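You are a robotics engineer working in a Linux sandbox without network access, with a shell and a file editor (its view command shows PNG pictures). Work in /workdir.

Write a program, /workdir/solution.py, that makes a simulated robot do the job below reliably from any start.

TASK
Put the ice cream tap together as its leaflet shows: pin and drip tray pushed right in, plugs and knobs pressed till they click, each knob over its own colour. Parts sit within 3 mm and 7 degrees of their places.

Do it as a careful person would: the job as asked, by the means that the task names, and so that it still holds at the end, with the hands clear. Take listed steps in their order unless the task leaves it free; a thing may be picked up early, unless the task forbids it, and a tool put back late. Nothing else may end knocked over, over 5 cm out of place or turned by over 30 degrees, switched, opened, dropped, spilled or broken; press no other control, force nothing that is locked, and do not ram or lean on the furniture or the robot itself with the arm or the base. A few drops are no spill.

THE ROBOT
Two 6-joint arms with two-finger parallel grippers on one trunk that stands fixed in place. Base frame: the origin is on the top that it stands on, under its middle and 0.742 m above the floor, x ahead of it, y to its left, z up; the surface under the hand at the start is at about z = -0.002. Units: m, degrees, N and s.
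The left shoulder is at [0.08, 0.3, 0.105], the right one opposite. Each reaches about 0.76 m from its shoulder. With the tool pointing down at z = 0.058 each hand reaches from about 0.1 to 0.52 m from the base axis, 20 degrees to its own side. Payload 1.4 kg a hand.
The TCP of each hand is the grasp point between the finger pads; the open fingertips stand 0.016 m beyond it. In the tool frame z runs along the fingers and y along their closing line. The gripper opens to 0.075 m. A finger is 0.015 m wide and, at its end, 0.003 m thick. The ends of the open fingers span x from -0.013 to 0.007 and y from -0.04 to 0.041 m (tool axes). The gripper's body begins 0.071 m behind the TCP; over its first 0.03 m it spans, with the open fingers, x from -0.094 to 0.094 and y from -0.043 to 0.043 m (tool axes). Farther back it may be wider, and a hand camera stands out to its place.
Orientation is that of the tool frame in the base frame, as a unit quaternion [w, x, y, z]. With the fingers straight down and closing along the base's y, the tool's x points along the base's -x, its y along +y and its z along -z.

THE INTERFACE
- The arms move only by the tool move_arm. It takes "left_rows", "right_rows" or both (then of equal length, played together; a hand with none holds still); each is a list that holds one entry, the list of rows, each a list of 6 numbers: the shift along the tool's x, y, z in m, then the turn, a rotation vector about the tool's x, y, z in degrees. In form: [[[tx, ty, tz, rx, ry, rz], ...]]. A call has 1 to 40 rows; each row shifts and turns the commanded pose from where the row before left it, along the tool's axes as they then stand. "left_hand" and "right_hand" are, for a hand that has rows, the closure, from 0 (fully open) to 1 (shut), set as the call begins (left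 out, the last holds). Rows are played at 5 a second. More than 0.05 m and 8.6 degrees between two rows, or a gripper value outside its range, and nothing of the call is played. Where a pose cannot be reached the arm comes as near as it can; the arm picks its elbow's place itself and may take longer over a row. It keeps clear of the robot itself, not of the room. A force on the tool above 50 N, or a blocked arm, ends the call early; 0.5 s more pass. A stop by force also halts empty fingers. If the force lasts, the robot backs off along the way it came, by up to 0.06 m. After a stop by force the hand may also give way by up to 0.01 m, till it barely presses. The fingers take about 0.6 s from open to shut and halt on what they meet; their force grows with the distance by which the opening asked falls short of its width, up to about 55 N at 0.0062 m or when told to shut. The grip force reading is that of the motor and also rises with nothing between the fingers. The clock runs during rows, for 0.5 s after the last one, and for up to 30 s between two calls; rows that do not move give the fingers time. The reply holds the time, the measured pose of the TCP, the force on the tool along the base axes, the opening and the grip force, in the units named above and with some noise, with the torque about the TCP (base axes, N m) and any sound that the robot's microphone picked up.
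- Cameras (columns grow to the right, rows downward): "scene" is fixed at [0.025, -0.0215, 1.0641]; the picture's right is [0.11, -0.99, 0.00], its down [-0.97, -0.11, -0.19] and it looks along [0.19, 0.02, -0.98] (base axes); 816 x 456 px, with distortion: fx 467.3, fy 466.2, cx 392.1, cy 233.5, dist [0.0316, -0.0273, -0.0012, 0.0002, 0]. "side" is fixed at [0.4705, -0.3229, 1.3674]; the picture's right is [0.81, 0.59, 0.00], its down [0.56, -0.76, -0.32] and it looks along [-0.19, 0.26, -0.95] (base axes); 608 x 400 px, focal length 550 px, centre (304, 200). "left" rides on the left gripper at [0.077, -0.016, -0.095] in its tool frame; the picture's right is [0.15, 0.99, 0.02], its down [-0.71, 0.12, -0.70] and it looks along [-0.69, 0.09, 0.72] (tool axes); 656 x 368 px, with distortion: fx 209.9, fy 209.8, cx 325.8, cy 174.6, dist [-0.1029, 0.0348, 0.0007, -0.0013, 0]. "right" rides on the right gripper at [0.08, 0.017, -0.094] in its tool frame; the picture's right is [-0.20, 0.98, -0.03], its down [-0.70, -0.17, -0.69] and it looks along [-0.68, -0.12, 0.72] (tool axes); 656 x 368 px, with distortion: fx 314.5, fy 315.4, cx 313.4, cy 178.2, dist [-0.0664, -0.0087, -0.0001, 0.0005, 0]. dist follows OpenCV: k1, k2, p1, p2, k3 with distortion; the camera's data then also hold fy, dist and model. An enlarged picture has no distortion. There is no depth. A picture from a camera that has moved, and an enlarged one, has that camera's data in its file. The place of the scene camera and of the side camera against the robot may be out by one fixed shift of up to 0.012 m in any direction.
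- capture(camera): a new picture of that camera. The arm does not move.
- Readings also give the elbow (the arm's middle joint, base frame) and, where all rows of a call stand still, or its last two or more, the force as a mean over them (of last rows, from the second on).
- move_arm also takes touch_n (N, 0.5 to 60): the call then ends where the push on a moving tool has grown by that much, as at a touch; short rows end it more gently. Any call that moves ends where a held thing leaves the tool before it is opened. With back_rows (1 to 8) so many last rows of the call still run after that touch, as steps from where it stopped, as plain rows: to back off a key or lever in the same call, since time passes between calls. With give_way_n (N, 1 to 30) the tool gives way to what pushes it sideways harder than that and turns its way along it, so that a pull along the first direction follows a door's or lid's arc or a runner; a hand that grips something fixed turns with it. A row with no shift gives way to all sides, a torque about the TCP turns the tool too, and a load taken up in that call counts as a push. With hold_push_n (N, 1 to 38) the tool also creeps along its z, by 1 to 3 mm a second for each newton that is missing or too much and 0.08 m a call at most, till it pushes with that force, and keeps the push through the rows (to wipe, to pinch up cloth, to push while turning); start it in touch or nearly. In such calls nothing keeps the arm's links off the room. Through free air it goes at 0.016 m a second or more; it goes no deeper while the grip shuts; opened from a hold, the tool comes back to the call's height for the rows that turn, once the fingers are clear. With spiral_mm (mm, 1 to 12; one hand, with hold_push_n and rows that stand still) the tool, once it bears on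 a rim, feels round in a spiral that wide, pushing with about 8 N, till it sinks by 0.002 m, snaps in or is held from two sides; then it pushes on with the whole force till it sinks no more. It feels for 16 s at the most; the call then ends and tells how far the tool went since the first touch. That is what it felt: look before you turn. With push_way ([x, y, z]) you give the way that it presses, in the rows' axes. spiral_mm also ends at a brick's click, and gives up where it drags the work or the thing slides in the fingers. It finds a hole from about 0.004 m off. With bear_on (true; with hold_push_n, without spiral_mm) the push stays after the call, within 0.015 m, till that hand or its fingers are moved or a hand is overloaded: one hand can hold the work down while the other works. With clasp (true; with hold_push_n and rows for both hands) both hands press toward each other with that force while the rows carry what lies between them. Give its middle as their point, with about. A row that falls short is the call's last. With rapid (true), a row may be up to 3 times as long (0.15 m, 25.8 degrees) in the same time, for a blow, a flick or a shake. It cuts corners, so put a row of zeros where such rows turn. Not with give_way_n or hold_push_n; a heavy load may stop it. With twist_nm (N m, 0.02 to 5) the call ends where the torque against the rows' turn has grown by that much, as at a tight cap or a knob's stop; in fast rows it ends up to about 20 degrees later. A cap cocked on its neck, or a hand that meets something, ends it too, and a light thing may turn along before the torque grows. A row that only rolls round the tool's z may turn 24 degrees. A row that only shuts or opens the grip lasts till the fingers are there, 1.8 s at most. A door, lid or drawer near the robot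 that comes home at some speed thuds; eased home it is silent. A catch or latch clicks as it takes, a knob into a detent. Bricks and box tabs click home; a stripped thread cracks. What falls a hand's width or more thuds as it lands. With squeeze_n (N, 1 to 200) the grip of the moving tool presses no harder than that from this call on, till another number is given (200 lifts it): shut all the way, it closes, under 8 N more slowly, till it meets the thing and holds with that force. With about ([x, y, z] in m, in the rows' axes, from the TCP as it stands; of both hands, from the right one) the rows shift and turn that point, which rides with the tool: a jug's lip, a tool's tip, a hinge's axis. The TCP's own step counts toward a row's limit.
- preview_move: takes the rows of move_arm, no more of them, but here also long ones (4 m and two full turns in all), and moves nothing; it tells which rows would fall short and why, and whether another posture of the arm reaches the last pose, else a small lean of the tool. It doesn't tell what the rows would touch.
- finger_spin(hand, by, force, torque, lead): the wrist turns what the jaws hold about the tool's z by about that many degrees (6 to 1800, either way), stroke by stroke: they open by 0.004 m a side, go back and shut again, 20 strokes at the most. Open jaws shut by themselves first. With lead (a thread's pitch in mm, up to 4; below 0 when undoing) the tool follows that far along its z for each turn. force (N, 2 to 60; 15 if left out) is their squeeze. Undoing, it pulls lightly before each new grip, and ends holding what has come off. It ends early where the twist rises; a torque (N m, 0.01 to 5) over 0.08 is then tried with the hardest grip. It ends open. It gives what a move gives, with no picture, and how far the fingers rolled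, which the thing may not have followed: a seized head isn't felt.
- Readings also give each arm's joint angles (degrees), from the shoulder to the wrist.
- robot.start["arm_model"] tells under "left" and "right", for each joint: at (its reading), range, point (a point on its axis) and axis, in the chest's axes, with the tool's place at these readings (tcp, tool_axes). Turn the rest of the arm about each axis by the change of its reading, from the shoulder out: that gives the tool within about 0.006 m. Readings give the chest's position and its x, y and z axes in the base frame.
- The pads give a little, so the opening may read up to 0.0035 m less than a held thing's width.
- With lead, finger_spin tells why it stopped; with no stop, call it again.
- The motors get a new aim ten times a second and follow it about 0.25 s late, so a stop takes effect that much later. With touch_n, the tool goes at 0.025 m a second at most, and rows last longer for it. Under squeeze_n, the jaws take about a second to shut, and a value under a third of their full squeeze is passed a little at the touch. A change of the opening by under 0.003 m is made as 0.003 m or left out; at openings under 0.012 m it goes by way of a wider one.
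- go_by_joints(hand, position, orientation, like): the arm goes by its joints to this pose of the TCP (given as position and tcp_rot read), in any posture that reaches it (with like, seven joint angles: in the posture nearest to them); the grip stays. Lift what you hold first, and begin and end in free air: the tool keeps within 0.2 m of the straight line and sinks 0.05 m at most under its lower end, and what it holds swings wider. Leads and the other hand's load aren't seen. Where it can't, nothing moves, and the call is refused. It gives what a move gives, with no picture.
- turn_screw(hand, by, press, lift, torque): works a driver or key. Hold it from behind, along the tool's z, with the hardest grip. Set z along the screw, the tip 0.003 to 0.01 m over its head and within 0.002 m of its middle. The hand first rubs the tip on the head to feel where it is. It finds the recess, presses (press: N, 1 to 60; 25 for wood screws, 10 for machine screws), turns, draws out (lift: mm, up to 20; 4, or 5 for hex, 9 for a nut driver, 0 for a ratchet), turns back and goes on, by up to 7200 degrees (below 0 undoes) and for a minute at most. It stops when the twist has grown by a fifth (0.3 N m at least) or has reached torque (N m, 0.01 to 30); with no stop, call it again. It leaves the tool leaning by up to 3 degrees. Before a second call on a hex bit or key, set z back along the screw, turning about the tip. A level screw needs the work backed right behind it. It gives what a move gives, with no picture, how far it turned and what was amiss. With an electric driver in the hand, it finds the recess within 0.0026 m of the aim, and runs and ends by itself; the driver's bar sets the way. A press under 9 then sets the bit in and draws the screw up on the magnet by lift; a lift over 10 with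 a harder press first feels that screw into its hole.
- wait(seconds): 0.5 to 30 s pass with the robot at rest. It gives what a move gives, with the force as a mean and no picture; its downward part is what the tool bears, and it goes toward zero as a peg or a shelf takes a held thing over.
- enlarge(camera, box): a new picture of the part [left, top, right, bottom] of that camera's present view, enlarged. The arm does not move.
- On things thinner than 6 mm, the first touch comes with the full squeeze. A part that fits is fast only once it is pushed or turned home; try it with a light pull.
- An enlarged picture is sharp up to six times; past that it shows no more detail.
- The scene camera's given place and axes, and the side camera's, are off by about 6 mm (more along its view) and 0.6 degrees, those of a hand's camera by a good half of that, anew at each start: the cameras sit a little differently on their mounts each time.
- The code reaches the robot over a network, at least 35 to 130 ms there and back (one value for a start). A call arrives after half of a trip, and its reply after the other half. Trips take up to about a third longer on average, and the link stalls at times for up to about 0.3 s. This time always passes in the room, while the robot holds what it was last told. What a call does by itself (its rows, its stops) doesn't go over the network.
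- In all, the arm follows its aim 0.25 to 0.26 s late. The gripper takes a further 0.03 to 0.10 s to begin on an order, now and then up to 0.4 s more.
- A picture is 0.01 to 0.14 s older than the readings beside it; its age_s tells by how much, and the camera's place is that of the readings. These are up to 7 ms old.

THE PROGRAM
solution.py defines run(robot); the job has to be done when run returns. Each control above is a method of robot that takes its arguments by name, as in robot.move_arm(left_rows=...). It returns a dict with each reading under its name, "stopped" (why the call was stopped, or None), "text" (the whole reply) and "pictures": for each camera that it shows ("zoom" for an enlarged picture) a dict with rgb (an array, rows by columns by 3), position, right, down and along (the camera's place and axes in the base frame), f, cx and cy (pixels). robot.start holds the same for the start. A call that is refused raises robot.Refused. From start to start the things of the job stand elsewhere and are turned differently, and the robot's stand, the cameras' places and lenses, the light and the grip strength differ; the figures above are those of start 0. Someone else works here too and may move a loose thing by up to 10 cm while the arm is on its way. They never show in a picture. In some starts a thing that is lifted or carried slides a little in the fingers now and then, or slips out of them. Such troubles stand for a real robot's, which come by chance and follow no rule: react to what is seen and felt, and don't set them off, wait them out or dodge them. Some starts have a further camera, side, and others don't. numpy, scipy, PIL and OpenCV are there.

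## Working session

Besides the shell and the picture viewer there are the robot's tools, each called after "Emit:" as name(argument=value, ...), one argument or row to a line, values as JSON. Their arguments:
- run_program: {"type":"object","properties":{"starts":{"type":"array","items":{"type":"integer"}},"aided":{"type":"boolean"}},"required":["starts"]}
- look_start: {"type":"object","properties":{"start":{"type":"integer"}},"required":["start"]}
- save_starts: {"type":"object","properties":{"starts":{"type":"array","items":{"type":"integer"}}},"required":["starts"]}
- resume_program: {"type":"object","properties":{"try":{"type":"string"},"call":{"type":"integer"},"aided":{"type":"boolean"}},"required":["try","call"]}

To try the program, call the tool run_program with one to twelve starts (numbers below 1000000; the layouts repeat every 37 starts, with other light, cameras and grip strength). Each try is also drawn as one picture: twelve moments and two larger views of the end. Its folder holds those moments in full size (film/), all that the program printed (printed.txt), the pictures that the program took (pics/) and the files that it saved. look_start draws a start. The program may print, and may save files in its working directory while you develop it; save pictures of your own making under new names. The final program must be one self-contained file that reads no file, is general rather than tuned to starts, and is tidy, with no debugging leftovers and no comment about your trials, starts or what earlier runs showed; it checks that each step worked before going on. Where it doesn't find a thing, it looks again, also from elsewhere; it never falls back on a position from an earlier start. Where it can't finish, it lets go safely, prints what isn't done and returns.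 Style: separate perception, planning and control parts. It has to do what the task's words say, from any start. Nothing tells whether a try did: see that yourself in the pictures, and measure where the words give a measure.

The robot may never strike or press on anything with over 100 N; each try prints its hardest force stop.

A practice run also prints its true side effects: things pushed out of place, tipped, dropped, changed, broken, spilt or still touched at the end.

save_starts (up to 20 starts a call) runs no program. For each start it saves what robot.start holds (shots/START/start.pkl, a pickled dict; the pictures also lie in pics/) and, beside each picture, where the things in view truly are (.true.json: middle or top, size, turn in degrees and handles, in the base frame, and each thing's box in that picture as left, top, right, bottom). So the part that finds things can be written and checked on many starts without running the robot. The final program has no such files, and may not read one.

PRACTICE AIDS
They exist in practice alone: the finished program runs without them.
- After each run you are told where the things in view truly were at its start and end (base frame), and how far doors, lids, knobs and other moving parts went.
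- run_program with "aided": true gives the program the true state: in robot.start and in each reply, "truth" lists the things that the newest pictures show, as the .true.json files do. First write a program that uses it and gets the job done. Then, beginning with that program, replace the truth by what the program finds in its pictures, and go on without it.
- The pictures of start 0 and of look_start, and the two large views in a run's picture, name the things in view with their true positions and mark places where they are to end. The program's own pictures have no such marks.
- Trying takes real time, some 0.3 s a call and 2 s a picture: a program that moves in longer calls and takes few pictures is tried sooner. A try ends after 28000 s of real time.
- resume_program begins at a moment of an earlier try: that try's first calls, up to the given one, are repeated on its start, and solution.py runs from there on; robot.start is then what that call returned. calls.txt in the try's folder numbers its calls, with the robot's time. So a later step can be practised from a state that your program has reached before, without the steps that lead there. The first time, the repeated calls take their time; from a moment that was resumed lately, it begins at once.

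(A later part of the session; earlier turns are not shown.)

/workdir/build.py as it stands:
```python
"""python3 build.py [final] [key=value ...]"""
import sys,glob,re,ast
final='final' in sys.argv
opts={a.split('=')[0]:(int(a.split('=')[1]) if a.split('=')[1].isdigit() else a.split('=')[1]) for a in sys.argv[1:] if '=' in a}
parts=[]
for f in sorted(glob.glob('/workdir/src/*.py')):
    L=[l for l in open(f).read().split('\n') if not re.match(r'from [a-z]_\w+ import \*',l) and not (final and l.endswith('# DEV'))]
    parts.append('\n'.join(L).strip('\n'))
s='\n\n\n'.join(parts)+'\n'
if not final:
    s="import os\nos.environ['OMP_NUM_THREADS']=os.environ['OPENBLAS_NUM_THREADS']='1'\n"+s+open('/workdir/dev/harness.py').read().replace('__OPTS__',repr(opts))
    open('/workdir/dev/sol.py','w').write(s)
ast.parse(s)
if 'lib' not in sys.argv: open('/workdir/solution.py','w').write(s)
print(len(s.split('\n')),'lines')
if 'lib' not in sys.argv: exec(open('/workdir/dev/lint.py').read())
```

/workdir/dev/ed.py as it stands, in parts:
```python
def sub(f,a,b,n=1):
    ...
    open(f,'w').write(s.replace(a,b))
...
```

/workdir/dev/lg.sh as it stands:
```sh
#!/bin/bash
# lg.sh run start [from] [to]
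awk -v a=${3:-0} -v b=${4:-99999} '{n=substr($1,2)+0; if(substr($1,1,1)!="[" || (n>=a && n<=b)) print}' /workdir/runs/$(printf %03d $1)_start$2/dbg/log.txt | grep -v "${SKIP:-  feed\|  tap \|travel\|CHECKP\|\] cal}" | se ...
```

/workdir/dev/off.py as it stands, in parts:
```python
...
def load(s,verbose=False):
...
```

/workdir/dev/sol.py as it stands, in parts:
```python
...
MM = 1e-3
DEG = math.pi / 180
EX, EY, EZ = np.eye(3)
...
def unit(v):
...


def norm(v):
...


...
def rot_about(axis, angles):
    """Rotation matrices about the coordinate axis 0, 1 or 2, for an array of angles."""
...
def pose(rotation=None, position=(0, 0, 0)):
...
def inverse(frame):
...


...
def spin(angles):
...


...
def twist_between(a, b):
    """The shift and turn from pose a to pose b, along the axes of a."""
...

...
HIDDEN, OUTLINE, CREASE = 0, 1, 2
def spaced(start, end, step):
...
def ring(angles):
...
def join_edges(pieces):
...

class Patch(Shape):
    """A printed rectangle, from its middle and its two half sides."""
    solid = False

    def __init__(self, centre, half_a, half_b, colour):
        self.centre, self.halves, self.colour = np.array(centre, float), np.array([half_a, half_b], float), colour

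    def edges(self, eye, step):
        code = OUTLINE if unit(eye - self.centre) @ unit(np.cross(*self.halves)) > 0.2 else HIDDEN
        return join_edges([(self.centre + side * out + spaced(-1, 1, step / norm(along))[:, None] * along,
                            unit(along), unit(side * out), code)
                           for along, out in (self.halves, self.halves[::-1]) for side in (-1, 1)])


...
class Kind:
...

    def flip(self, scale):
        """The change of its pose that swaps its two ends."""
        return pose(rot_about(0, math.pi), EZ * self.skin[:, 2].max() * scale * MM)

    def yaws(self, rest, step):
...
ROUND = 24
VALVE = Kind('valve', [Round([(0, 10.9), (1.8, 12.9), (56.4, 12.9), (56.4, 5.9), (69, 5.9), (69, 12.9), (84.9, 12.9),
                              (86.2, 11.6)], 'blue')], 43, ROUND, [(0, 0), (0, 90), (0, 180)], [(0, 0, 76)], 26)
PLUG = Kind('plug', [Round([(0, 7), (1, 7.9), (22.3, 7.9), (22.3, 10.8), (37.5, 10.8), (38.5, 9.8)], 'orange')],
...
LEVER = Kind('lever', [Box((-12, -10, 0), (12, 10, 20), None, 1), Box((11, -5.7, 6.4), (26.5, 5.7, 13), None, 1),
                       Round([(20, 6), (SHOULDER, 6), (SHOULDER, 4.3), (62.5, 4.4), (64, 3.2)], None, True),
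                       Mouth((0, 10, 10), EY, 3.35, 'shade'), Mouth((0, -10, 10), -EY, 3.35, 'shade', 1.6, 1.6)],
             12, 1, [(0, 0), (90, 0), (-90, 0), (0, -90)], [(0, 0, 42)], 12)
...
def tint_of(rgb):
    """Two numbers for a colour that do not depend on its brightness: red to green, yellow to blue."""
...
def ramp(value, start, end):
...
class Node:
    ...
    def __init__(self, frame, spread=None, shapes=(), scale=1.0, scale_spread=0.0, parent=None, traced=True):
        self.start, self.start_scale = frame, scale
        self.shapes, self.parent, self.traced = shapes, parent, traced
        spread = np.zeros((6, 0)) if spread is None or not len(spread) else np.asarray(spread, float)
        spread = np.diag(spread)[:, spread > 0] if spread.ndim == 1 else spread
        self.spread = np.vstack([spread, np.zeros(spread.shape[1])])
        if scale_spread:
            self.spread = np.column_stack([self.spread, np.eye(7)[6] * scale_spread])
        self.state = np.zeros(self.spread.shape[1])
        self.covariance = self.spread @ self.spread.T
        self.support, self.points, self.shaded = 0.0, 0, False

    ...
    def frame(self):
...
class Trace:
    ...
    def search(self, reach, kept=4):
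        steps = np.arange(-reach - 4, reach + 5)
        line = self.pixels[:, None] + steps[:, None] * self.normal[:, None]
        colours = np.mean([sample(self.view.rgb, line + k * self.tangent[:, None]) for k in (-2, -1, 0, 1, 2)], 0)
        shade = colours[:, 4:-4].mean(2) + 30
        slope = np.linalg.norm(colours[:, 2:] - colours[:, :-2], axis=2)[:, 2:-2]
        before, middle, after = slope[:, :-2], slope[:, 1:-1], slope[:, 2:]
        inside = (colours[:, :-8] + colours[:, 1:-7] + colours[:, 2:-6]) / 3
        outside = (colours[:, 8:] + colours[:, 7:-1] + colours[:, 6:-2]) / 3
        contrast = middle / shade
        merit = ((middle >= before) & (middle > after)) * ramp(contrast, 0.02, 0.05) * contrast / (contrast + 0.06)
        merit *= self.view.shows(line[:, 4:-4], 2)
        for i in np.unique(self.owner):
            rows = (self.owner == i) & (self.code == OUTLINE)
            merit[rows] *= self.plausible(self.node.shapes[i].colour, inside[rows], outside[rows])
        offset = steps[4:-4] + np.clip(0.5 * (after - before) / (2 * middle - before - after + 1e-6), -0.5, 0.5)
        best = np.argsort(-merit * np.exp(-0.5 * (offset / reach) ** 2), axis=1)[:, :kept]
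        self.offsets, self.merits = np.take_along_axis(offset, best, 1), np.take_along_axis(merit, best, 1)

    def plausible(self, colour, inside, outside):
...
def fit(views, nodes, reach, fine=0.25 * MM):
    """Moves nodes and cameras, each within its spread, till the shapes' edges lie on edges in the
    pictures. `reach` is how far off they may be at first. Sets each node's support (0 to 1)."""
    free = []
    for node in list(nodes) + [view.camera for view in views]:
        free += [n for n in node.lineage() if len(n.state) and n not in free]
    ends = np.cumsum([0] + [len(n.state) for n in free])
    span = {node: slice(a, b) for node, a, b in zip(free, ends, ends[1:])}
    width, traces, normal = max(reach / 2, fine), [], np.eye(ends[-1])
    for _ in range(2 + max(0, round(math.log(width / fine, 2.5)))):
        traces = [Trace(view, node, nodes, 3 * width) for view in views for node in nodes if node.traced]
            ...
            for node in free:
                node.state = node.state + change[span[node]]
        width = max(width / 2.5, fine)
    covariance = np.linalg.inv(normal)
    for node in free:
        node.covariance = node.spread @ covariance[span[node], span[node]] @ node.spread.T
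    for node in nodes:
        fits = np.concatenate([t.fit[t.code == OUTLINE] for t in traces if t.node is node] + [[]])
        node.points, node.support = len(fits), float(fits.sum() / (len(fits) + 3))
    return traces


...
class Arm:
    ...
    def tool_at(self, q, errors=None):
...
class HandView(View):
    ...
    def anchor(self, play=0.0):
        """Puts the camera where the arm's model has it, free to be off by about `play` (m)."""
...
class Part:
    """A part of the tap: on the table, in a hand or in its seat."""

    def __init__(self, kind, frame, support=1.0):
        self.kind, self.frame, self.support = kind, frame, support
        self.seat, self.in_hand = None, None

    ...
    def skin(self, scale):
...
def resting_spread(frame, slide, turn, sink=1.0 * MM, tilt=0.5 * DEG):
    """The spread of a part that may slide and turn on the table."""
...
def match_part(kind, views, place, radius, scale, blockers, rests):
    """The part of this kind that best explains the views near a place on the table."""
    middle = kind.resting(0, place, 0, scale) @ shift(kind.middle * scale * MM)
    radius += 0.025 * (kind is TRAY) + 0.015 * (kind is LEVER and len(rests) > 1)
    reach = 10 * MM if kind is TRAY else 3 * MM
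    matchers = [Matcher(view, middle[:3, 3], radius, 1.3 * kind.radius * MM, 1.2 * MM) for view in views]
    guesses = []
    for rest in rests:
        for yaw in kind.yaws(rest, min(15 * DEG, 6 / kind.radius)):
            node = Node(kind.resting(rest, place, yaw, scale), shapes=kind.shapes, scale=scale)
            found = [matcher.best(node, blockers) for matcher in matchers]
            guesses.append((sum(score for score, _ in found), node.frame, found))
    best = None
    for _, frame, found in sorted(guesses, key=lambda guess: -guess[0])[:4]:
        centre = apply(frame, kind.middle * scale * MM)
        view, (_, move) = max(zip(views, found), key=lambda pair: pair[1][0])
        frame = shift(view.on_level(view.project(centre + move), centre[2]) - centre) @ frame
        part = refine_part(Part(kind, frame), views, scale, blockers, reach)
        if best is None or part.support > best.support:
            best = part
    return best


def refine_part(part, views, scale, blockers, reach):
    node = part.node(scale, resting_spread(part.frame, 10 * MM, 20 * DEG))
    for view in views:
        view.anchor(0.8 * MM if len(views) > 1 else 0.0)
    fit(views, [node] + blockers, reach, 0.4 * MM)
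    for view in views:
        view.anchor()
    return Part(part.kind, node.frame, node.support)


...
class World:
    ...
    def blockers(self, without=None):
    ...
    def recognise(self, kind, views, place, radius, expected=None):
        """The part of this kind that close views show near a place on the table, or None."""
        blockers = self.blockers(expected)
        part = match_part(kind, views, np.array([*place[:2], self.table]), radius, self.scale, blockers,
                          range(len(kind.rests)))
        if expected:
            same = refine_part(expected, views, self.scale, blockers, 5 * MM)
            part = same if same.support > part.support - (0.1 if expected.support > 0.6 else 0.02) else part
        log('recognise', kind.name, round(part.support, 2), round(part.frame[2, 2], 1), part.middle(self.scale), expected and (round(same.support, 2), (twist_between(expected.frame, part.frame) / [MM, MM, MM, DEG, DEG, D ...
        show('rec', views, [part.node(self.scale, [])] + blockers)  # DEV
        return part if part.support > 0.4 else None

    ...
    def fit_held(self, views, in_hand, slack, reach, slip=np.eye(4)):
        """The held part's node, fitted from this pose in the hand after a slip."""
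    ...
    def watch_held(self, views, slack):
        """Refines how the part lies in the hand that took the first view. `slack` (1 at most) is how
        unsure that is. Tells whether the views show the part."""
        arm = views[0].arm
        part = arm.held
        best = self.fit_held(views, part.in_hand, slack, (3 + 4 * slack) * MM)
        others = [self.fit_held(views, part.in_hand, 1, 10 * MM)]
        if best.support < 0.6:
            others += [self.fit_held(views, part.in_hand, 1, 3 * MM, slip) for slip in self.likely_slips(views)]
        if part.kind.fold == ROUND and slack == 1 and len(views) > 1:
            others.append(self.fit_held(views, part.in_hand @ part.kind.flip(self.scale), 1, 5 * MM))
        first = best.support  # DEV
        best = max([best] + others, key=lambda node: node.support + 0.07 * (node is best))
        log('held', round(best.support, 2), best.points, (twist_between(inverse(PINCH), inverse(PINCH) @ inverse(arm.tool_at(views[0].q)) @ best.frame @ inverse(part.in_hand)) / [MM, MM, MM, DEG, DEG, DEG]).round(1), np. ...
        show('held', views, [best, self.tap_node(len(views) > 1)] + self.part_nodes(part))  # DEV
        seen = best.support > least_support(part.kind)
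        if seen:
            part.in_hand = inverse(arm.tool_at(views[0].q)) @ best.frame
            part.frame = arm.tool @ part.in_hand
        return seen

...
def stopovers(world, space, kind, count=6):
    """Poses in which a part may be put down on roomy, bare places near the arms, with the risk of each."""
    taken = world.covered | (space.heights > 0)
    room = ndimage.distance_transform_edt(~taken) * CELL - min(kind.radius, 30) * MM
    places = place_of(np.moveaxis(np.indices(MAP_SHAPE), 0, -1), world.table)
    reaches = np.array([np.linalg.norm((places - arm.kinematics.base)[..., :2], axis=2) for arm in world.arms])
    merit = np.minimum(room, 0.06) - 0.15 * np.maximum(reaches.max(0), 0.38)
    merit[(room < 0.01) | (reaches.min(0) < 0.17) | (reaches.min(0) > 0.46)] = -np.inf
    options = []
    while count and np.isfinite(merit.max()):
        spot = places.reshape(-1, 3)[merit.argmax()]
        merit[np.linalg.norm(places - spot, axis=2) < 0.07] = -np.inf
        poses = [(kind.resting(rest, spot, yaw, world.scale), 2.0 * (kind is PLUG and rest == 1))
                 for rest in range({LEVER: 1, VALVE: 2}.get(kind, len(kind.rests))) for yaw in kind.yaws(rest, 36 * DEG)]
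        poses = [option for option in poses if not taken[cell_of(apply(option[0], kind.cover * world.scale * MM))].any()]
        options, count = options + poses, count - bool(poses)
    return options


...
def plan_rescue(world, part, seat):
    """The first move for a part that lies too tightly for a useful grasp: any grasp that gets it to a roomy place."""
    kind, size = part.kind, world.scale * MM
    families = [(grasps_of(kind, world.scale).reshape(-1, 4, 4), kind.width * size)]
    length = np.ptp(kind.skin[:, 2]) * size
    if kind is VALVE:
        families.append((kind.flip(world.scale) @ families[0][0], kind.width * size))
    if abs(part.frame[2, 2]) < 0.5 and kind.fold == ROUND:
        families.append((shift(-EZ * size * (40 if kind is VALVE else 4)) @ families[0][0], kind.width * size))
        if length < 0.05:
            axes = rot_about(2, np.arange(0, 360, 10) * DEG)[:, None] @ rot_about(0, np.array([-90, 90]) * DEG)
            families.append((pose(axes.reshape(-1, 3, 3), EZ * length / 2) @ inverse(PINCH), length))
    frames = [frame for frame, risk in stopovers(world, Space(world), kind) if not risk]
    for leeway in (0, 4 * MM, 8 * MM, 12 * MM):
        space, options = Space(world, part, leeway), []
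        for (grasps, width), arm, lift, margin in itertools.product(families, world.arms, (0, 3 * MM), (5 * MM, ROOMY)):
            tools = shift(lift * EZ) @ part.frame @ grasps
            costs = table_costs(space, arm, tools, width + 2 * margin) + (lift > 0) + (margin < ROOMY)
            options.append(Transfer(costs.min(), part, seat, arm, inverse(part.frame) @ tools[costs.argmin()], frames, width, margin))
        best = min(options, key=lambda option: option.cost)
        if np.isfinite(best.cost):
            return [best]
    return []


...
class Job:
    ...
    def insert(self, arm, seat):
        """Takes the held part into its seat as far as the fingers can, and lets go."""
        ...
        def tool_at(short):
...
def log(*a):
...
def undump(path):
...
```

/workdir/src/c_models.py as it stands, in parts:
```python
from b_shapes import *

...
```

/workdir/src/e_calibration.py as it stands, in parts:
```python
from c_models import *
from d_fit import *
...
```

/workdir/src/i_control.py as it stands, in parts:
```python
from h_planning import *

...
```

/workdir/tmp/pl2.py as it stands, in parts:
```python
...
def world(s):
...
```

```bash
cd /workdir && grep -n "transfer\|SETBACK\|checked\|stock" runs/021_start13/dbg/log.txt | cut -c1-200
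```

```text
89:[56 128s] stock [('drip ', 0.91), ('valve', 0.85), ('valve', 0.8), ('valve', 0.78), ('plug', 0.75), ('plug', 0.71), ('vanil', 0.67), ('berry', 0.65), ('cocoa', 0.84), ('pin', 0.46), ('lever', 0.64)
94:[60 166s] transfer valve [  0.  -55.   62.6] right 0.9 lean 30 None
138:[114 246s] transfer valve [ 0.   0.  62.6] right 0.9 lean 30 None
183:[163 315s] transfer valve [ 0.  55.  62.6] left 0.1 lean -170 (66, array([ 0.09 ,  0.105, -0.007]), 0.02558326255051472, 0.01)
193:[174 337s] SETBACK the left arm was stopped: stopped in row 4 (left hand): the held thing left the tool; the commanded pose is now the measured one
237:[227 454s] checked valve True True True
241:[229 454s] checked valve True True True
242:[229 454s] stock [('valve', 0.78), ('valve', 0.8), ('drip ', 0.89), ('valve', 0.86), ('plug', 0.76), ('plug', 0.67), ('vanil', 0.62), ('berry', 0.62), ('cocoa', 0.86), ('pin', 0.5), ('lever', 0.61
247:[233 493s] transfer valve [ 0.  55.  62.6] right 1.1 lean 30 None
292:[282 565s] transfer plug [ 40.  -55.   92.3] left 3.6 lean 70 None
313:[307 612s] SETBACK the plug is not seen in the fingers
360:[371 740s] stock [('valve', 0.78), ('valve', 0.8), ('valve', 0.86), ('drip ', 0.9), ('plug', 0.78), ('plug', 0.7), ('vanil', 0.6), ('berry', 0.54), ('cocoa', 0.86), ('pin', 0.56), ('lever', 0.59),
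362:[371 740s] transfer plug [ 40.  -55.   92.3] left 5.2 lean 60 None
377:[393 796s] SETBACK the plug cannot be seated as it is held
422:[457 926s] stock [('valve', 0.78), ('valve', 0.8), ('valve', 0.86), ('drip ', 0.91), ('plug', 0.74), ('plug', 0.66), ('vanil', 0.66), ('berry', 0.62), ('cocoa', 0.86), ('pin', 0.56), ('lever', 0.6
424:[457 926s] transfer plug [ 40.  -55.   92.3] right 3.5 lean -50 None
484:[534 1059s] transfer plug [40.  55.  92.3] left 3.0 lean 90 None
537:[598 1156s] transfer lever [-33.  -55.  114.6] left 3.7 lean -15 (1, array([ 0.14 ,  0.078, -0.005]), 0.01179292028909682, 0.01)
554:[632 1211s] transfer lever [-33.  -55.  114.6] right 0.8 lean 30 None
595:[684 1288s] transfer lever [-33.   55.  114.6] left 1.1 lean 30 None
598:[687 1300s] SETBACK no free way for the left arm
644:[740 1416s] checked lever True True True
645:[740 1416s] stock [('valve', 0.78), ('valve', 0.8), ('valve', 0.86), ('plug', 0.74), ('plug', 0.66), ('lever', 0.56), ('drip ', 0.9), ('vanil', 0.59), ('berry', 0.5), ('cocoa', 0.86), ('pin', 0.55
653:[748 1467s] transfer lever [-33.   55.  114.6] left 1.2 lean 45 None
694:[795 1536s] transfer lever [-33.    0.  114.6] left 5.6 lean 45 (60, array([ 0.14 ,  0.078, -0.005]), 0.011791988880988489, 0.01)
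697:[799 1547s] transfer lever [-33.    0.  114.6] left 5.7 lean 45 (60, array([ 0.14 ,  0.078, -0.005]), 0.011791988880988489, 0.01)
712:[831 1593s] transfer lever [-33.    0.  114.6] left 1.1 lean 45 None
757:[886 1671s] checked lever True True True
761:[888 1671s] checked lever True True True
765:[890 1671s] checked lever True True True
767:[890 1671s] transfer pin [-33.   73.3 124.4] right 2.9 lean -80 None
846:[991 1807s] transfer cocoa knob [-33.  -55.  170.8] left 1.4 lean 60 None
908:[1065 1922s] transfer berry knob [-33.    0.  170.8] left 1.6 lean -60 None
917:[1078 1940s] SETBACK the berry knob cannot be seated as it is held
921:[1086 1957s] SETBACK the left hand meets something
932:[1110 1997s] SETBACK the left arm did not get where it was sent
973:[1162 2101s] stock [('valve', 0.78), ('valve', 0.8), ('valve', 0.86), ('plug', 0.74), ('plug', 0.66), ('cocoa', 0.86), ('pin', 0.55), ('lever', 0.6), ('lever', 0.58), ('lever', 0.56), ('drip ', 0.
975:[1162 2101s] transfer berry knob [-33.    0.  170.8] right 1.5 lean 90 None
1031:[1229 2206s] transfer vanilla knob [-33.   55.  170.8] left 1.4 lean -60 None
1036:[1235 2217s] SETBACK the left hand meets something
1076:[1287 2327s] stock [('valve', 0.78), ('valve', 0.8), ('valve', 0.86), ('plug', 0.74), ('plug', 0.66), ('cocoa', 0.86), ('pin', 0.55), ('lever', 0.6), ('lever', 0.58), ('lever', 0.56), ('berry', 0
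1078:[1287 2327s] transfer vanilla knob [-33.   55.  170.8] left 2.8 lean -50 None
1138:[1359 2438s] transfer drip tray [-43.   0.   8.] right 0.7 lean 10 None
1149:[1376 2467s] SETBACK the right arm was stopped: stopped in row 4 (right hand): the held thing left the tool; the commanded pose is now the measured one
1190:[1426 2572s] stock [('valve', 0.78), ('valve', 0.8), ('valve', 0.86), ('plug', 0.74), ('plug', 0.66), ('cocoa', 0.86), ('pin', 0.55), ('lever', 0.6), ('lever', 0.58), ('lever', 0.56), ('berry', 0
1195:[1430 2589s] transfer drip tray [-43.   0.   8.] left 0.8 lean 10 None
```

```bash
cd /workdir && python3 - <<'E'
import json,glob
for s in sorted(glob.glob('/workdir/shots/*'),key=lambda p:int(p.split('/')[-1])):
    f=glob.glob(s+'/pics/*scene*.true.json')
    if not f: continue
    things=json.load(open(f[0]))
    out=[]
    for t in things:
        n=t.get('name','')
        if any(k in n for k in ('valve','lever','plug','knob')):
            out.append('%s:%s'%(n.split()[-1][:1],t.get('tilt')))
    print(s.split('/')[-1],' '.join(sorted(out)))
E
dev/lg.sh 21 13 795 892 | cut -c1-200; ls runs/021_start13/dbg/08*.jpg runs/021_start13/dbg/079*.jpg
```

```text
[795 1536s] seated 0.74 98 [-0.912 0.823 0.122]
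[795 1536s] transfer lever [-33. 0. 114.6] left 5.6 lean 45 (60, ([0.14 , 0.078, -0.005]), 0.011791988880988489, 0.01)
[799 1547s] recognise lever 0.65 1.0 [0.549 0.117 0.007] (0.62, ([0.7, -1.1, 0.3, -0. , 0.1, 178.6]))
[799 1547s] transfer lever [-33. 0. 114.6] left 5.7 lean 45 (60, ([0.14 , 0.078, -0.005]), 0.011791988880988489, 0.01)
[803 1555s] recognise lever 0.69 1.0 [0.55 0.117 0.007] (0.66, ([0.4, 0.2, -0.1, 0. , 0. , -0.4]))
[813 1568s] picked lever miss 3.9 width 10.8
[816 1571s] held 0.71 85 [-0.8 -0.3 -0.3 -1.6 0. -1.6] [0.71 0.72]
[820 1580s] held 0.7 87 [-0. -0. 0.1 0.3 0. 0.3] [0.7 0.71]
[831 1593s] transfer lever [-33. 0. 114.6] left 1.1 lean 45 None
[835 1598s] recognise lever 0.72 1.0 [0.137 -0.034 0.007] (0.72, ([-1.2, 0.9, -0.1, -0.2, 0. , 0.2]))
[844 1610s] picked lever miss 0.6 width 10.7
[847 1613s] held 0.71 79 [-0.3 -0.2 0.3 -0.5 -0.1 -0.5] [0.71 0.73]
[854 1633s] held 0.58 118 [0.3 -0.2 0. -0. 0.1 0.4] [0.58 0.58 0.58 0.34 0.33 0.33 0.37]
[854 1633s] offset [39.826 2.559 0.403]
[856 1638s] settled 1.1
[858 1641s] settled 1.2
[859 1642s] settled 0.6
[861 1642s] held 0.63 114 [-0.1 -0.1 0. 0.1 -0. 0.2] [0.63 0.63]
[861 1642s] offset [29.812 0.801 0.474]
[874 1654s] held 0.64 82 [-0.2 0. 0.2 -0.2 0.1 -0.1] [0.64 0.66]
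[874 1654s] offset [0.387 0.659 0.301]
[881 1661s] seated 0.67 102 [0.481 0.685 0.649]
[886 1671s] seated 0.68 95 [-1.269 0.942 0.303]
[886 1671s] checked lever True True True
[888 1671s] seated 0.62 122 [0.271 0.4 0.351]
[888 1671s] checked lever True True True
[890 1671s] seated 0.69 120 [1.022 0.286 0.382]
[890 1671s] checked lever True True True
[890 1671s] transfer pin [-33. 73.3 124.4] right 2.9 lean -80 None
runs/021_start13/dbg/0795_seated.jpg
runs/021_start13/dbg/0799_rec.jpg
runs/021_start13/dbg/0803_rec.jpg
runs/021_start13/dbg/0816_held.jpg
runs/021_start13/dbg/0820_held.jpg
runs/021_start13/dbg/0835_rec.jpg
runs/021_start13/dbg/0847_held.jpg
runs/021_start13/dbg/0854_held.jpg
runs/021_start13/dbg/0861_held.jpg
runs/021_start13/dbg/0874_held.jpg
runs/021_start13/dbg/0881_seated.jpg
runs/021_start13/dbg/0886_seated.jpg
runs/021_start13/dbg/0888_seated.jpg
runs/021_start13/dbg/0890_seated.jpg
runs/021_start13/dbg/0893_rec.jpgTraceback (most recent call last):
  File "<stdin>", line 8, in <module>
AttributeError: 'str' object has no attribute 'get'
```

```bash
cd /workdir && cat dev/m.py; D=runs/021_start13/dbg; python3 dev/m.py 280 1500 $D/0799_rec.jpg $D/0803_rec.jpg $D/0816_held.jpg $D/0835_rec.jpg $D/0854_held.jpg $D/0861_held.jpg $D/0888_seated.jpg
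```

```text
import sys,cv2,numpy as np,os
# m.py height maxwidth files
h,W=int(sys.argv[1]),int(sys.argv[2]);rows=[[]];x=0
if os.path.exists('/workdir/tmp/m.png'): os.remove('/workdir/tmp/m.png')
for f in sys.argv[3:]:
    im=cv2.imread(f);s=min(h/im.shape[0],W/im.shape[1]);im=cv2.resize(im,(int(im.shape[1]*s),int(im.shape[0]*s)),interpolation=cv2.INTER_AREA);im=np.pad(im,((0,h-im.shape[0]),(0,0),(0,0)))
    n=(f.split('start')[1].split('/')[0]+':' if 'start' in f else '')+os.path.basename(f)[:-4]
    cv2.putText(im,n,(3,14),0,0.45,(0,0,0),3);cv2.putText(im,n,(3,14),0,0.45,(0,255,255),1)
    if x+im.shape[1]>W: rows.append([]);x=0
    rows[-1].append(im);x+=im.shape[1]
rows=[np.hstack(r) for r in rows];w=max(r.shape[1] for r in rows)
cv2.imwrite('/workdir/tmp/m.png',np.vstack([np.pad(r,((0,0),(0,w-r.shape[1]),(0,0))) for r in rows]))
```

View /workdir/tmp/m.png

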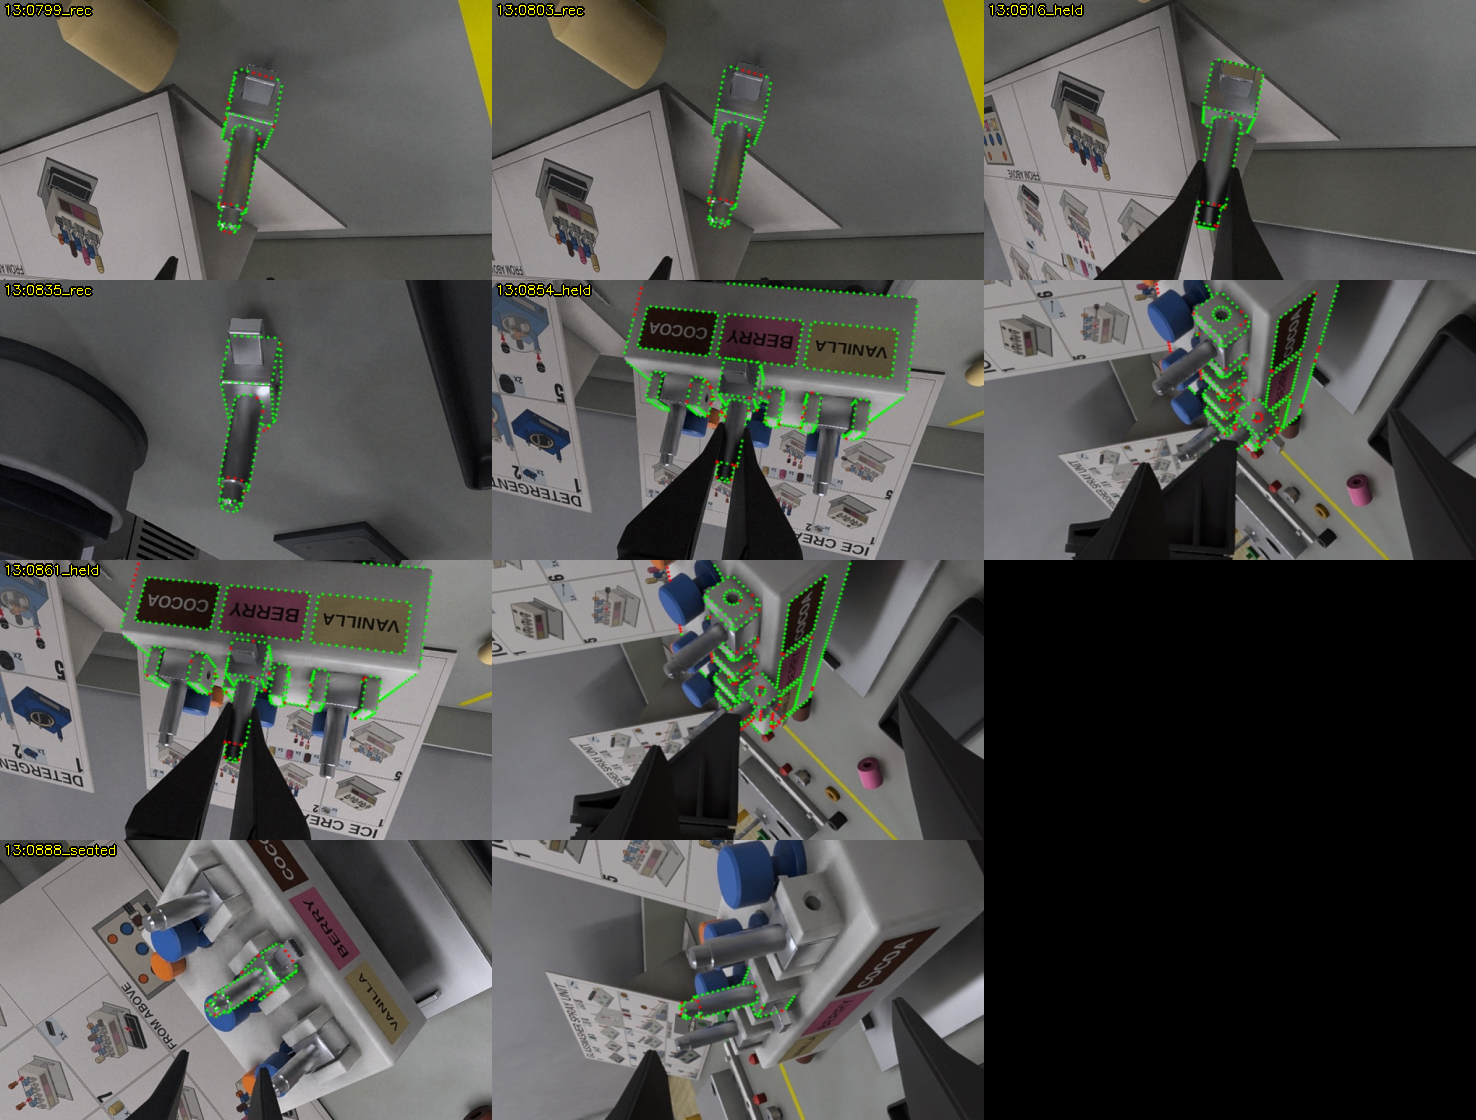

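```bash
cd /workdir && cat > dev/t_lever.py <<'E'
import sys,glob
sys.path.insert(0,'/workdir/dev')
from sol import *
import sol
sol.log=lambda *a:None
cv2.setNumThreads(1)
for p in sorted(glob.glob('runs/02[01]_start*/dbg/*_recognise.pkl'))[int(sys.argv[1])::2]:
    w,a,k=undump(p)
    if a[0] is not LEVER: continue
    kind,views,place=a[:3]
    exp=a[4] if len(a)>4 else None
    bl=w.blockers(exp)
    part=match_part(kind,views,np.array([*place[:2],w.table]),0.015,w.scale,bl,[0])
    if part.support<0.4: continue
    out=[]
    for turn in range(4):
        f=part.frame@spin(turn*math.pi/2)
        node=Part(kind,f).node(w.scale,resting_spread(f,4*MM,10*DEG))
        for v in views: v.anchor(0.8*MM if len(views)>1 else 0)
        tr=[t for t in fit(views,[node]+bl,3*MM,0.4*MM) if t.node is node]
        ev=sum((t.fit-0.33).sum()*t.step for t in tr); tg=sum((t.fit-0.33)[t.owner==1].sum()*t.step for t in tr)
        out.append('%.2f %4.0f %4.0f'%(node.support,ev,tg))
    print(p[5:-14].ljust(22),len(views),' | '.join(out))
E
(python3 dev/t_lever.py 0 > tmp/l0.txt & python3 dev/t_lever.py 1 > tmp/l1.txt; wait); sort tmp/l0.txt tmp/l1.txt
```

```text
020_start1/dbg/0073    2 0.42   78    3 | 0.30  -24  -18 | 0.35   27  -19 | 0.33  -20  -22
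020_start2/dbg/0060    2 0.70  277   24 | 0.47  102  -22 | 0.57  210  -24 | 0.48  108  -23
020_start2/dbg/0064    2 0.64  243   46 | 0.40   38  -32 | 0.52  161   -7 | 0.41   44  -26
020_start2/dbg/0420    1 0.62  122   26 | 0.50   52   -6 | 0.54   81  -12 | 0.53   56    0
020_start2/dbg/0472    1 0.76  150   25 | 0.45   52  -15 | 0.66  114  -10 | 0.48   62   -5
020_start2/dbg/0608    1 0.78  124    3 | 0.40   31  -15 | 0.65  101  -13 | 0.43   41  -13
020_start2/dbg/0739    1 0.48   44    4 | 0.44   36   -4 | 0.44   29  -14 | 0.43   33   -9
020_start3/dbg/0392    1 0.79  149   10 | 0.42   32  -22 | 0.66  122  -19 | 0.42   38  -11
020_start3/dbg/0444    1 0.75  133    4 | 0.42   41  -19 | 0.64  103  -24 | 0.43   45  -19
020_start3/dbg/0494    1 0.76  159   29 | 0.47   38  -18 | 0.57   92  -14 | 0.51   51   -4
020_start3/dbg/0524    1 0.72  122    3 | 0.36   16  -16 | 0.59   96  -20 | 0.35   11  -18
020_start5/dbg/0060    2 0.67  233   22 | 0.42   48  -33 | 0.51  154  -22 | 0.44   63  -19
020_start5/dbg/0064    2 0.48  124   13 | 0.36   21  -18 | 0.38   52  -33 | 0.37   24  -19
020_start5/dbg/0376    1 0.71  137    7 | 0.46   31  -18 | 0.54   82  -12 | 0.50   47   -9
020_start5/dbg/0423    1 0.64  113    2 | 0.42   31  -14 | 0.55   86  -11 | 0.40   30  -13
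020_start5/dbg/0535    2 0.58  223   25 | 0.39   48  -28 | 0.46  136  -34 | 0.43   63  -19
020_start5/dbg/0539    2 0.58  207   17 | 0.39   25  -20 | 0.43  103  -36 | 0.38   30  -14
020_start5/dbg/0542    1 0.75  133    8 | 0.47   41   -8 | 0.56   86  -10 | 0.46   37   -9
020_start5/dbg/0587    1 0.70  106    1 | 0.37   11  -15 | 0.58   81  -18 | 0.37   21  -13
020_start7/dbg/0127    2 0.48   99   10 | 0.29  -24  -36 | 0.38   37  -19 | 0.30    1  -24
020_start7/dbg/0340    2 0.73  291   28 | 0.46   68  -34 | 0.58  202  -29 | 0.46   77  -21
020_start7/dbg/0656    1 0.81  192   15 | 0.48   56  -19 | 0.61  120  -20 | 0.49   61  -13
020_start7/dbg/0701    1 0.71  120    3 | 0.36   18  -19 | 0.60   95  -19 | 0.37   21  -17
020_start7/dbg/0759    1 0.74  137    8 | 0.39   26  -24 | 0.60  103  -22 | 0.42   38  -15
020_start7/dbg/0959    1 0.78  125    0 | 0.46   53  -18 | 0.66  101  -19 | 0.47   57  -17
020_start7/dbg/1006    1 0.72  130    4 | 0.41   35  -19 | 0.60  103  -18 | 0.39   27  -18
020_start7/dbg/1212    1 0.68  119    6 | 0.40   11  -24 | 0.58   89  -18 | 0.46   46  -17
020_start7/dbg/1407    1 0.74  168   16 | 0.46   52  -15 | 0.61  122  -15 | 0.46   47  -22
020_start9/dbg/0060    2 0.65  256   31 | 0.40   43  -24 | 0.52  157  -17 | 0.43   61  -22
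020_start9/dbg/0379    1 0.65  121   23 | 0.44   43  -11 | 0.55   84  -15 | 0.48   53  -10
020_start9/dbg/0451    1 0.74  158   17 | 0.47   49  -19 | 0.55   89  -15 | 0.45   47  -13
020_start9/dbg/0495    1 0.74  124    1 | 0.36    3  -17 | 0.61  106  -13 | 0.35    0  -16
020_start9/dbg/0524    1 0.72  127    0 | 0.39   21  -17 | 0.62  108  -10 | 0.44   43  -17
021_start0/dbg/0357    1 0.73  137    6 | 0.39   22  -21 | 0.60  105  -21 | 0.46   50  -14
021_start0/dbg/0413    1 0.69  160   26 | 0.41   33  -13 | 0.64  129   -7 | 0.39   36  -17
021_start0/dbg/0467    1 0.78  132    1 | 0.43   44  -18 | 0.65  115  -11 | 0.45   51  -17
021_start1/dbg/0068    2 0.63  225   35 | 0.34   23  -25 | 0.55  166  -26 | 0.36   28  -23
021_start1/dbg/0264    2 0.67  260   40 | 0.42   72  -21 | 0.53  168  -28 | 0.43   72  -28
021_start1/dbg/0346    2 0.63  253   38 | 0.38   61  -18 | 0.52  174  -23 | 0.40   60  -19
021_start1/dbg/0352    2 0.67  276   28 | 0.45   85  -22 | 0.52  170  -27 | 0.45   80  -21
021_start1/dbg/0598    2 0.60  232   50 | 0.35  -10  -18 | 0.42   83  -36 | 0.34  -16  -26
021_start1/dbg/0602    2 0.61  200   17 | 0.42   61   -9 | 0.49  150  -28 | 0.43   64  -15
021_start1/dbg/0738    1 0.70  120    6 | 0.41   40  -17 | 0.59   98  -14 | 0.42   42  -17
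021_start1/dbg/0789    1 0.65  113   10 | 0.40   35   -9 | 0.54   86  -11 | 0.41   37  -11
021_start1/dbg/0844    1 0.63   98    5 | 0.36   25   -4 | 0.53   71  -16 | 0.36   14  -10
021_start10/dbg/0060   2 0.62  247   26 | 0.45   74  -17 | 0.49  171  -17 | 0.44   66  -20
021_start10/dbg/0376   1 0.65  115   20 | 0.43   40   -8 | 0.58   90  -11 | 0.44   41   -8
021_start10/dbg/0424   1 0.75  159   18 | 0.50   41  -11 | 0.58  101  -17 | 0.56   56   -5
021_start10/dbg/0458   1 0.71  128    3 | 0.45   53  -16 | 0.60  104  -12 | 0.39   30  -17
021_start10/dbg/0507   1 0.71  128    3 | 0.36   22  -12 | 0.59  104  -11 | 0.38   27  -11
021_start11/dbg/0060   2 0.67  285   43 | 0.44   47  -21 | 0.50  174  -23 | 0.41   23  -34
021_start12/dbg/0060   2 0.66  249   30 | 0.39   42  -35 | 0.53  164  -33 | 0.44   61  -24
021_start13/dbg/0603   1 0.70  163   21 | 0.56   87  -15 | 0.61  129   -9 | 0.57   91   -6
021_start13/dbg/0637   1 0.71  130    5 | 0.35   15  -17 | 0.59  101  -15 | 0.36   18  -17
021_start13/dbg/0748   2 0.60  229   42 | 0.46   88  -26 | 0.52  147  -33 | 0.44   71  -45
021_start13/dbg/0752   1 0.71  124    4 | 0.44   41  -12 | 0.58  101  -11 | 0.40   35  -12
021_start13/dbg/0799   1 0.66  103    0 | 0.36   17  -14 | 0.62  128   24 | 0.39   25   -8
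021_start13/dbg/0803   1 0.68  103    0 | 0.36   25  -13 | 0.68  123   22 | 0.38   26   -7
021_start13/dbg/0835   1 0.73  128   -2 | 0.45   48  -15 | 0.75  156   29 | 0.45   50  -16
021_start19/dbg/0446   1 0.73  155   24 | 0.46   31  -19 | 0.56   95  -10 | 0.42   31  -12
021_start19/dbg/0483   1 0.69  114    5 | 0.34   16  -18 | 0.58   91  -18 | 0.39   27  -18
021_start19/dbg/0533   1 0.72  160   22 | 0.48   41  -21 | 0.56   95  -15 | 0.50   47   -7
021_start19/dbg/0591   1 0.72  155   14 | 0.42   29  -13 | 0.58  102  -21 | 0.42   27  -21
021_start2/dbg/0060    2 0.69  322   57 | 0.49  107  -33 | 0.55  205  -25 | 0.50   99  -32
021_start2/dbg/0064    2 0.62  241   24 | 0.38   18  -23 | 0.48  139  -25 | 0.40   30  -14
021_start4/dbg/0060    2 0.56  192   14 | 0.39   54  -23 | 0.45  124  -38 | 0.38   27  -42
021_start6/dbg/0060    2 0.53  149   22 | 0.39   20  -22 | 0.38   54  -30 | 0.36    2  -27
021_start6/dbg/0255    2 0.52  105    6 | 0.38   28  -24 | 0.49  104  -10 | 0.38   33  -18
021_start6/dbg/0484    1 0.74  131    3 | 0.39   29  -19 | 0.60  102  -21 | 0.41   36  -19
021_start6/dbg/0542    1 0.76  135    0 | 0.41   26  -12 | 0.64  117   -5 | 0.39   16  -11
021_start6/dbg/0595    1 0.70  137    9 | 0.39   39  -13 | 0.61  115   -7 | 0.43   43  -15
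021_start7/dbg/0060    2 0.67  231   23 | 0.41   36  -30 | 0.58  204  -24 | 0.41   33  -19
021_start8/dbg/0060    2 0.58  215   33 | 0.42   13  -25 | 0.50  160  -25 | 0.39    5  -32
021_start8/dbg/0173    2 0.56  194   33 | 0.36   24  -26 | 0.46  109  -26 | 0.34  -11  -34
021_start8/dbg/0178    2 0.59  215   28 | 0.33    7  -26 | 0.52  159  -24 | 0.37   26  -41
021_start8/dbg/0239    2 0.64  263   43 | 0.38   15  -33 | 0.48  135  -20 | 0.39   24  -30
021_start8/dbg/0243    2 0.63  237   33 | 0.39   52  -12 | 0.45  121  -34 | 0.39   38  -31
021_start8/dbg/0247    2 0.65  255   33 | 0.40   38  -18 | 0.56  176  -25 | 0.39   19  -41
```

```bash
cd /workdir && python3 - <<'E'
import sys; sys.path.insert(0,'dev')
from ed import *
sub('b_shapes','''class Patch(Shape):''','''class Stripe(Shape):
    """A thin red ring round a body of revolution."""
    solid = False

    def __init__(self, height, radius):
        self.height, self.radius = height, radius

    def edges(self, eye, step):
        radial = ring(spaced(0, 2 * math.pi, step / self.radius))
        points = radial * self.radius + EZ * self.height
        return join_edges([(points, np.cross(EZ, radial), EZ, np.where(radial @ unit(eye * [1, 1, 0]) > 0.3, CREASE, HIDDEN))])


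class Patch(Shape):''')
sub('d_fit','''            merit[rows] *= self.plausible(self.node.shapes[i].colour, inside[rows], outside[rows])
''','''            merit[rows] *= self.plausible(self.node.shapes[i].colour, inside[rows], outside[rows])
            if isinstance(self.node.shapes[i], Stripe):
                merit[self.owner == i] = ramp(tint_of(colours[self.owner == i, 4:-4])[..., 0], 0.05, 0.3)
''')
sub('d_fit','''self.support, self.points, self.shaded = 0.0, 0, False''','''self.support, self.evidence, self.points, self.shaded = 0.0, 0.0, 0, False''')
sub('d_fit','''`reach` is how far off they may be at first. Sets each node's support (0 to 1)."""''','''`reach` is how far off they may be at first. Sets each node's support, the share of its
    outline that was found, and its evidence, the length of edge (mm) found beyond what chance gives."""''')
sub('d_fit','''        node.points, node.support = len(fits), float(fits.sum() / (len(fits) + 3))
''','''        node.points, node.support = len(fits), float(fits.sum() / (len(fits) + 3))
        node.evidence = sum((t.fit - 0.33).sum() * t.step for t in traces if t.node is node)
''')
sub('c_models','''    def flip(self, scale):
        """The change of its pose that swaps its two ends."""
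        return pose(rot_about(0, math.pi), EZ * self.skin[:, 2].max() * scale * MM)
''','''    def twin(self, scale):
        """The change of its pose that is hardest to see: a round part's ends swapped, any other turned half round."""
        return pose(rot_about(0, math.pi), EZ * self.skin[:, 2].max() * scale * MM) if self.fold == ROUND else spin(math.pi)
''')
sub('c_models','''(86.2, 11.6)], 'blue')], 43, ROUND, [(0, 0), (0, 90), (0, 180)], [(0, 0, 76)], 26)''','''(86.2, 11.6)], 'blue'), Stripe(10.4, 12.9), Stripe(40.4, 12.9)],
             43, ROUND, [(0, 0), (0, 90)], [(0, 0, 76)], 26)''')
sub('h_planning','kind.flip(world.scale)','kind.twin(world.scale)')
sub('h_planning','range({LEVER: 1, VALVE: 2}.get(kind, len(kind.rests)))','range(1 if kind is LEVER else len(kind.rests))')
sub('f_table','''    def __init__(self, kind, frame, support=1.0):
        self.kind, self.frame, self.support = kind, frame, support
''','''    def __init__(self, kind, frame, support=1.0, evidence=0.0):
        self.kind, self.frame, self.support, self.evidence = kind, frame, support, evidence
''')
sub('f_table','''    best = None
    for _, frame, found in sorted''','''    parts = []
    for _, frame, found in sorted''')
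sub('f_table','''        part = refine_part(Part(kind, frame), views, scale, blockers, reach)
        if best is None or part.support > best.support:
            best = part
    return best
''','''        parts.append(refine_part(Part(kind, frame), views, scale, blockers, reach))
    best = max(parts, key=lambda part: part.evidence)
    twin = refine_part(Part(kind, best.frame @ kind.twin(scale)), views, scale, blockers, reach)
    match_part.all = parts, twin  # DEV
    return twin if twin.evidence > best.evidence + 20 * len(views) * (kind is VALVE and best.frame[2, 2] > 0.5) else best
''')
sub('f_table','return Part(part.kind, node.frame, node.support)','return Part(part.kind, node.frame, node.support, node.evidence)')
sub('g_world','''part = same if same.support > part.support - (0.1 if expected.support > 0.6 else 0.02) else part''','''part = same if same.evidence > part.evidence - (12 if expected.support > 0.6 else 3) else part''')
sub('g_world','''        if part.kind.fold == ROUND and slack == 1 and len(views) > 1:
            others.append(self.fit_held(views, part.in_hand @ part.kind.flip(self.scale), 1, 5 * MM))
        first = best.support  # DEV
        best = max([best] + others, key=lambda node: node.support + 0.07 * (node is best))
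''','''        first = best.support  # DEV
        best = max([best] + others, key=lambda node: node.support + 0.07 * (node is best))
        if slack == 1 and len(views) > 1:
            twin = self.fit_held(views, inverse(arm.tool_at(views[0].q)) @ best.frame @ part.kind.twin(self.scale), 1, 5 * MM)
            log('twin', part.kind.name, round(best.evidence), round(twin.evidence))  # DEV
            best = twin if twin.evidence > best.evidence + 25 else best
''')
E
cat dev/ed.py | head -20; python3 build.py lib
cat > dev/t_rec.py <<'E'
import sys,glob
sys.path.insert(0,'/workdir/dev')
from sol import *
import sol
sol.log=lambda *a:None
cv2.setNumThreads(1)
for p in sorted(glob.glob('runs/02[01]_start*/dbg/*_recognise.pkl'))[int(sys.argv[1])::2]:
    w,a,k=undump(p)
    kind,views,place=a[:3]
    exp=a[4] if len(a)>4 else None
    bl=w.blockers(exp)
    part=match_part(kind,views,np.array([*place[:2],w.table]),a[3],w.scale,bl,range(len(kind.rests)))
    parts,twin=match_part.all
    old=max(parts,key=lambda x:x.support)
    def diff(a,b): return min(norm(twist_between(a.frame@t,b.frame)[3:]) for t in kind.turns)/DEG
    d=diff(old,part)
    rival=max([x.evidence for x in parts+[twin] if diff(x,part)>40]+[-99])
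    print(p[5:-14].ljust(22),kind.name[:6],len(views),'sup %.2f ev %.0f rival %.0f up %.1f'%(part.support,part.evidence,rival,part.frame[2,2]),'DIFF %.0f old %.2f %.0f'%(d,old.support,old.evidence) if d>20 else '', 'CLOSE'*bool(part.evidence-rival<10),flush=True)
E
(timeout 560 python3 dev/t_rec.py 0 > tmp/l0.txt & timeout 560 python3 dev/t_rec.py 1 > tmp/l1.txt; wait); cat tmp/l0.txt tmp/l1.txt | wc -l; sort tmp/l0.txt tmp/l1.txt | grep "DIFF\|CLOSE\|valve.*up -1"
```

```text
def sub(f,a,b,n=1):
    f='/workdir/src/'+f+'.py' if '/' not in f else f;s=open(f).read()
    assert s.count(a)>=1,(f,'missing',a[:70]);assert n==0 or s.count(a)==n,(f,s.count(a),a[:70])
    open(f,'w').write(s.replace(a,b))
def between(f,a,b,new):
    f='/workdir/src/'+f+'.py' if '/' not in f else f;s=open(f).read()
    assert s.count(a)==1,(f,s.count(a),a);i=s.index(a);j=len(s) if b is None else s.index(b,i+1)
    open(f,'w').write(s[:i]+new+s[j:])
2916 lines
294
020_start1/dbg/0060    valve 2 sup 0.17 ev -140 rival -99 up -0.0  CLOSE
020_start1/dbg/0064    vanill 2 sup 0.16 ev -88 rival -91 up -0.0  CLOSE
020_start1/dbg/0081    lever 2 sup 0.34 ev -5 rival -7 up 0.0 DIFF 180 old 0.34 -7 CLOSE
020_start1/dbg/0090    valve 2 sup 0.14 ev -90 rival -99 up 1.0  CLOSE
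020_start1/dbg/0094    valve 2 sup 0.10 ev -104 rival -99 up 1.0  CLOSE
020_start1/dbg/0098    valve 2 sup 0.18 ev -126 rival -99 up 0.0 DIFF 180 old 0.17 -134 CLOSE
020_start1/dbg/0102    plug 2 sup 0.14 ev -56 rival -58 up 0.1 DIFF 164 old 0.14 -58 CLOSE
020_start1/dbg/0106    plug 2 sup 0.15 ev -53 rival -55 up 0.1  CLOSE
020_start1/dbg/0114    plug 2 sup 0.12 ev -66 rival -67 up 0.1  CLOSE
020_start1/dbg/0122    vanill 2 sup 0.08 ev -93 rival -99 up 0.0 DIFF 178 old 0.13 -110 CLOSE
020_start1/dbg/0126    vanill 2 sup 0.05 ev -99 rival -99 up 0.0 DIFF 148 old 0.10 -125 CLOSE
020_start1/dbg/0134    berry  2 sup 0.25 ev -54 rival -60 up 1.0 DIFF 90 old 0.25 -60 CLOSE
020_start1/dbg/0146    cocoa  2 sup 0.15 ev -69 rival -74 up 0.0 DIFF 92 old 0.16 -74 CLOSE
020_start1/dbg/0154    cocoa  2 sup 0.17 ev -63 rival -64 up -0.0 DIFF 180 old 0.18 -64 CLOSE
020_start1/dbg/0170    lever 2 sup 0.26 ev -58 rival -62 up 0.0  CLOSE
020_start2/dbg/0581    lever 2 sup 0.22 ev -62 rival -68 up 0.0 DIFF 90 old 0.23 -68 CLOSE
020_start2/dbg/0589    lever 2 sup 0.27 ev -33 rival -47 up 0.0 DIFF 122 old 0.27 -49 
020_start2/dbg/0595    lever 2 sup 0.24 ev -55 rival -57 up -0.0 DIFF 180 old 0.24 -57 CLOSE
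020_start2/dbg/0599    lever 2 sup 0.17 ev -117 rival -99 up 0.0  CLOSE
020_start2/dbg/0722    lever 2 sup 0.23 ev -74 rival -79 up 1.0  CLOSE
020_start2/dbg/0727    lever 2 sup 0.30 ev -35 rival -53 up 1.0 DIFF 179 old 0.28 -53 
020_start2/dbg/0732    lever 2 sup 0.26 ev -55 rival -70 up 0.0 DIFF 180 old 0.24 -70 
020_start3/dbg/0664    cocoa  1 sup 0.11 ev -37 rival -38 up 1.0 DIFF 180 old 0.17 -46 CLOSE
020_start7/dbg/0123    valve 2 sup 0.30 ev -38 rival -45 up -0.0 DIFF 180 old 0.31 -45 CLOSE
020_start7/dbg/0131    valve 2 sup 0.28 ev -23 rival -54 up -0.0 DIFF 180 old 0.29 -54 
020_start7/dbg/0343    valve 1 sup 0.60 ev 98 rival 53 up -0.0 DIFF 180 old 0.65 51 
020_start7/dbg/0378    valve 1 sup 0.76 ev 161 rival 69 up -1.0 DIFF 180 old 0.68 66 
021_start0/dbg/0650    cocoa  1 sup 0.71 ev 81 rival 79 up -0.0  CLOSE
021_start1/dbg/0060    valve 2 sup 0.28 ev -74 rival -79 up 0.0  CLOSE
021_start1/dbg/0076    valve 2 sup 0.04 ev -169 rival -99 up -0.0 DIFF 177 old 0.05 -177 CLOSE
021_start1/dbg/0268    valve 2 sup 0.07 ev -194 rival -99 up -0.0  CLOSE
021_start1/dbg/0276    valve 2 sup 0.22 ev -109 rival -99 up 0.0  CLOSE
021_start10/dbg/0727   berry  1 sup 0.73 ev 89 rival 79 up -0.0  CLOSE
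021_start12/dbg/0173   valve 1 sup 0.70 ev 30 rival 29 up 1.0  CLOSE
021_start13/dbg/0799   lever 1 sup 0.62 ev 125 rival 100 up 1.0 DIFF 180 old 0.65 98 
021_start13/dbg/0803   lever 1 sup 0.68 ev 125 rival 107 up 1.0 DIFF 180 old 0.70 107 
021_start13/dbg/0835   lever 1 sup 0.72 ev 161 rival 132 up 1.0 DIFF 179 old 0.74 132 
021_start19/dbg/0806   cocoa  1 sup 0.00 ev -50 rival -52 up 0.0 DIFF 49 old 0.05 -79 CLOSE
021_start6/dbg/0255    lever 2 sup 0.48 ev 107 rival 104 up 1.0  CLOSE
```

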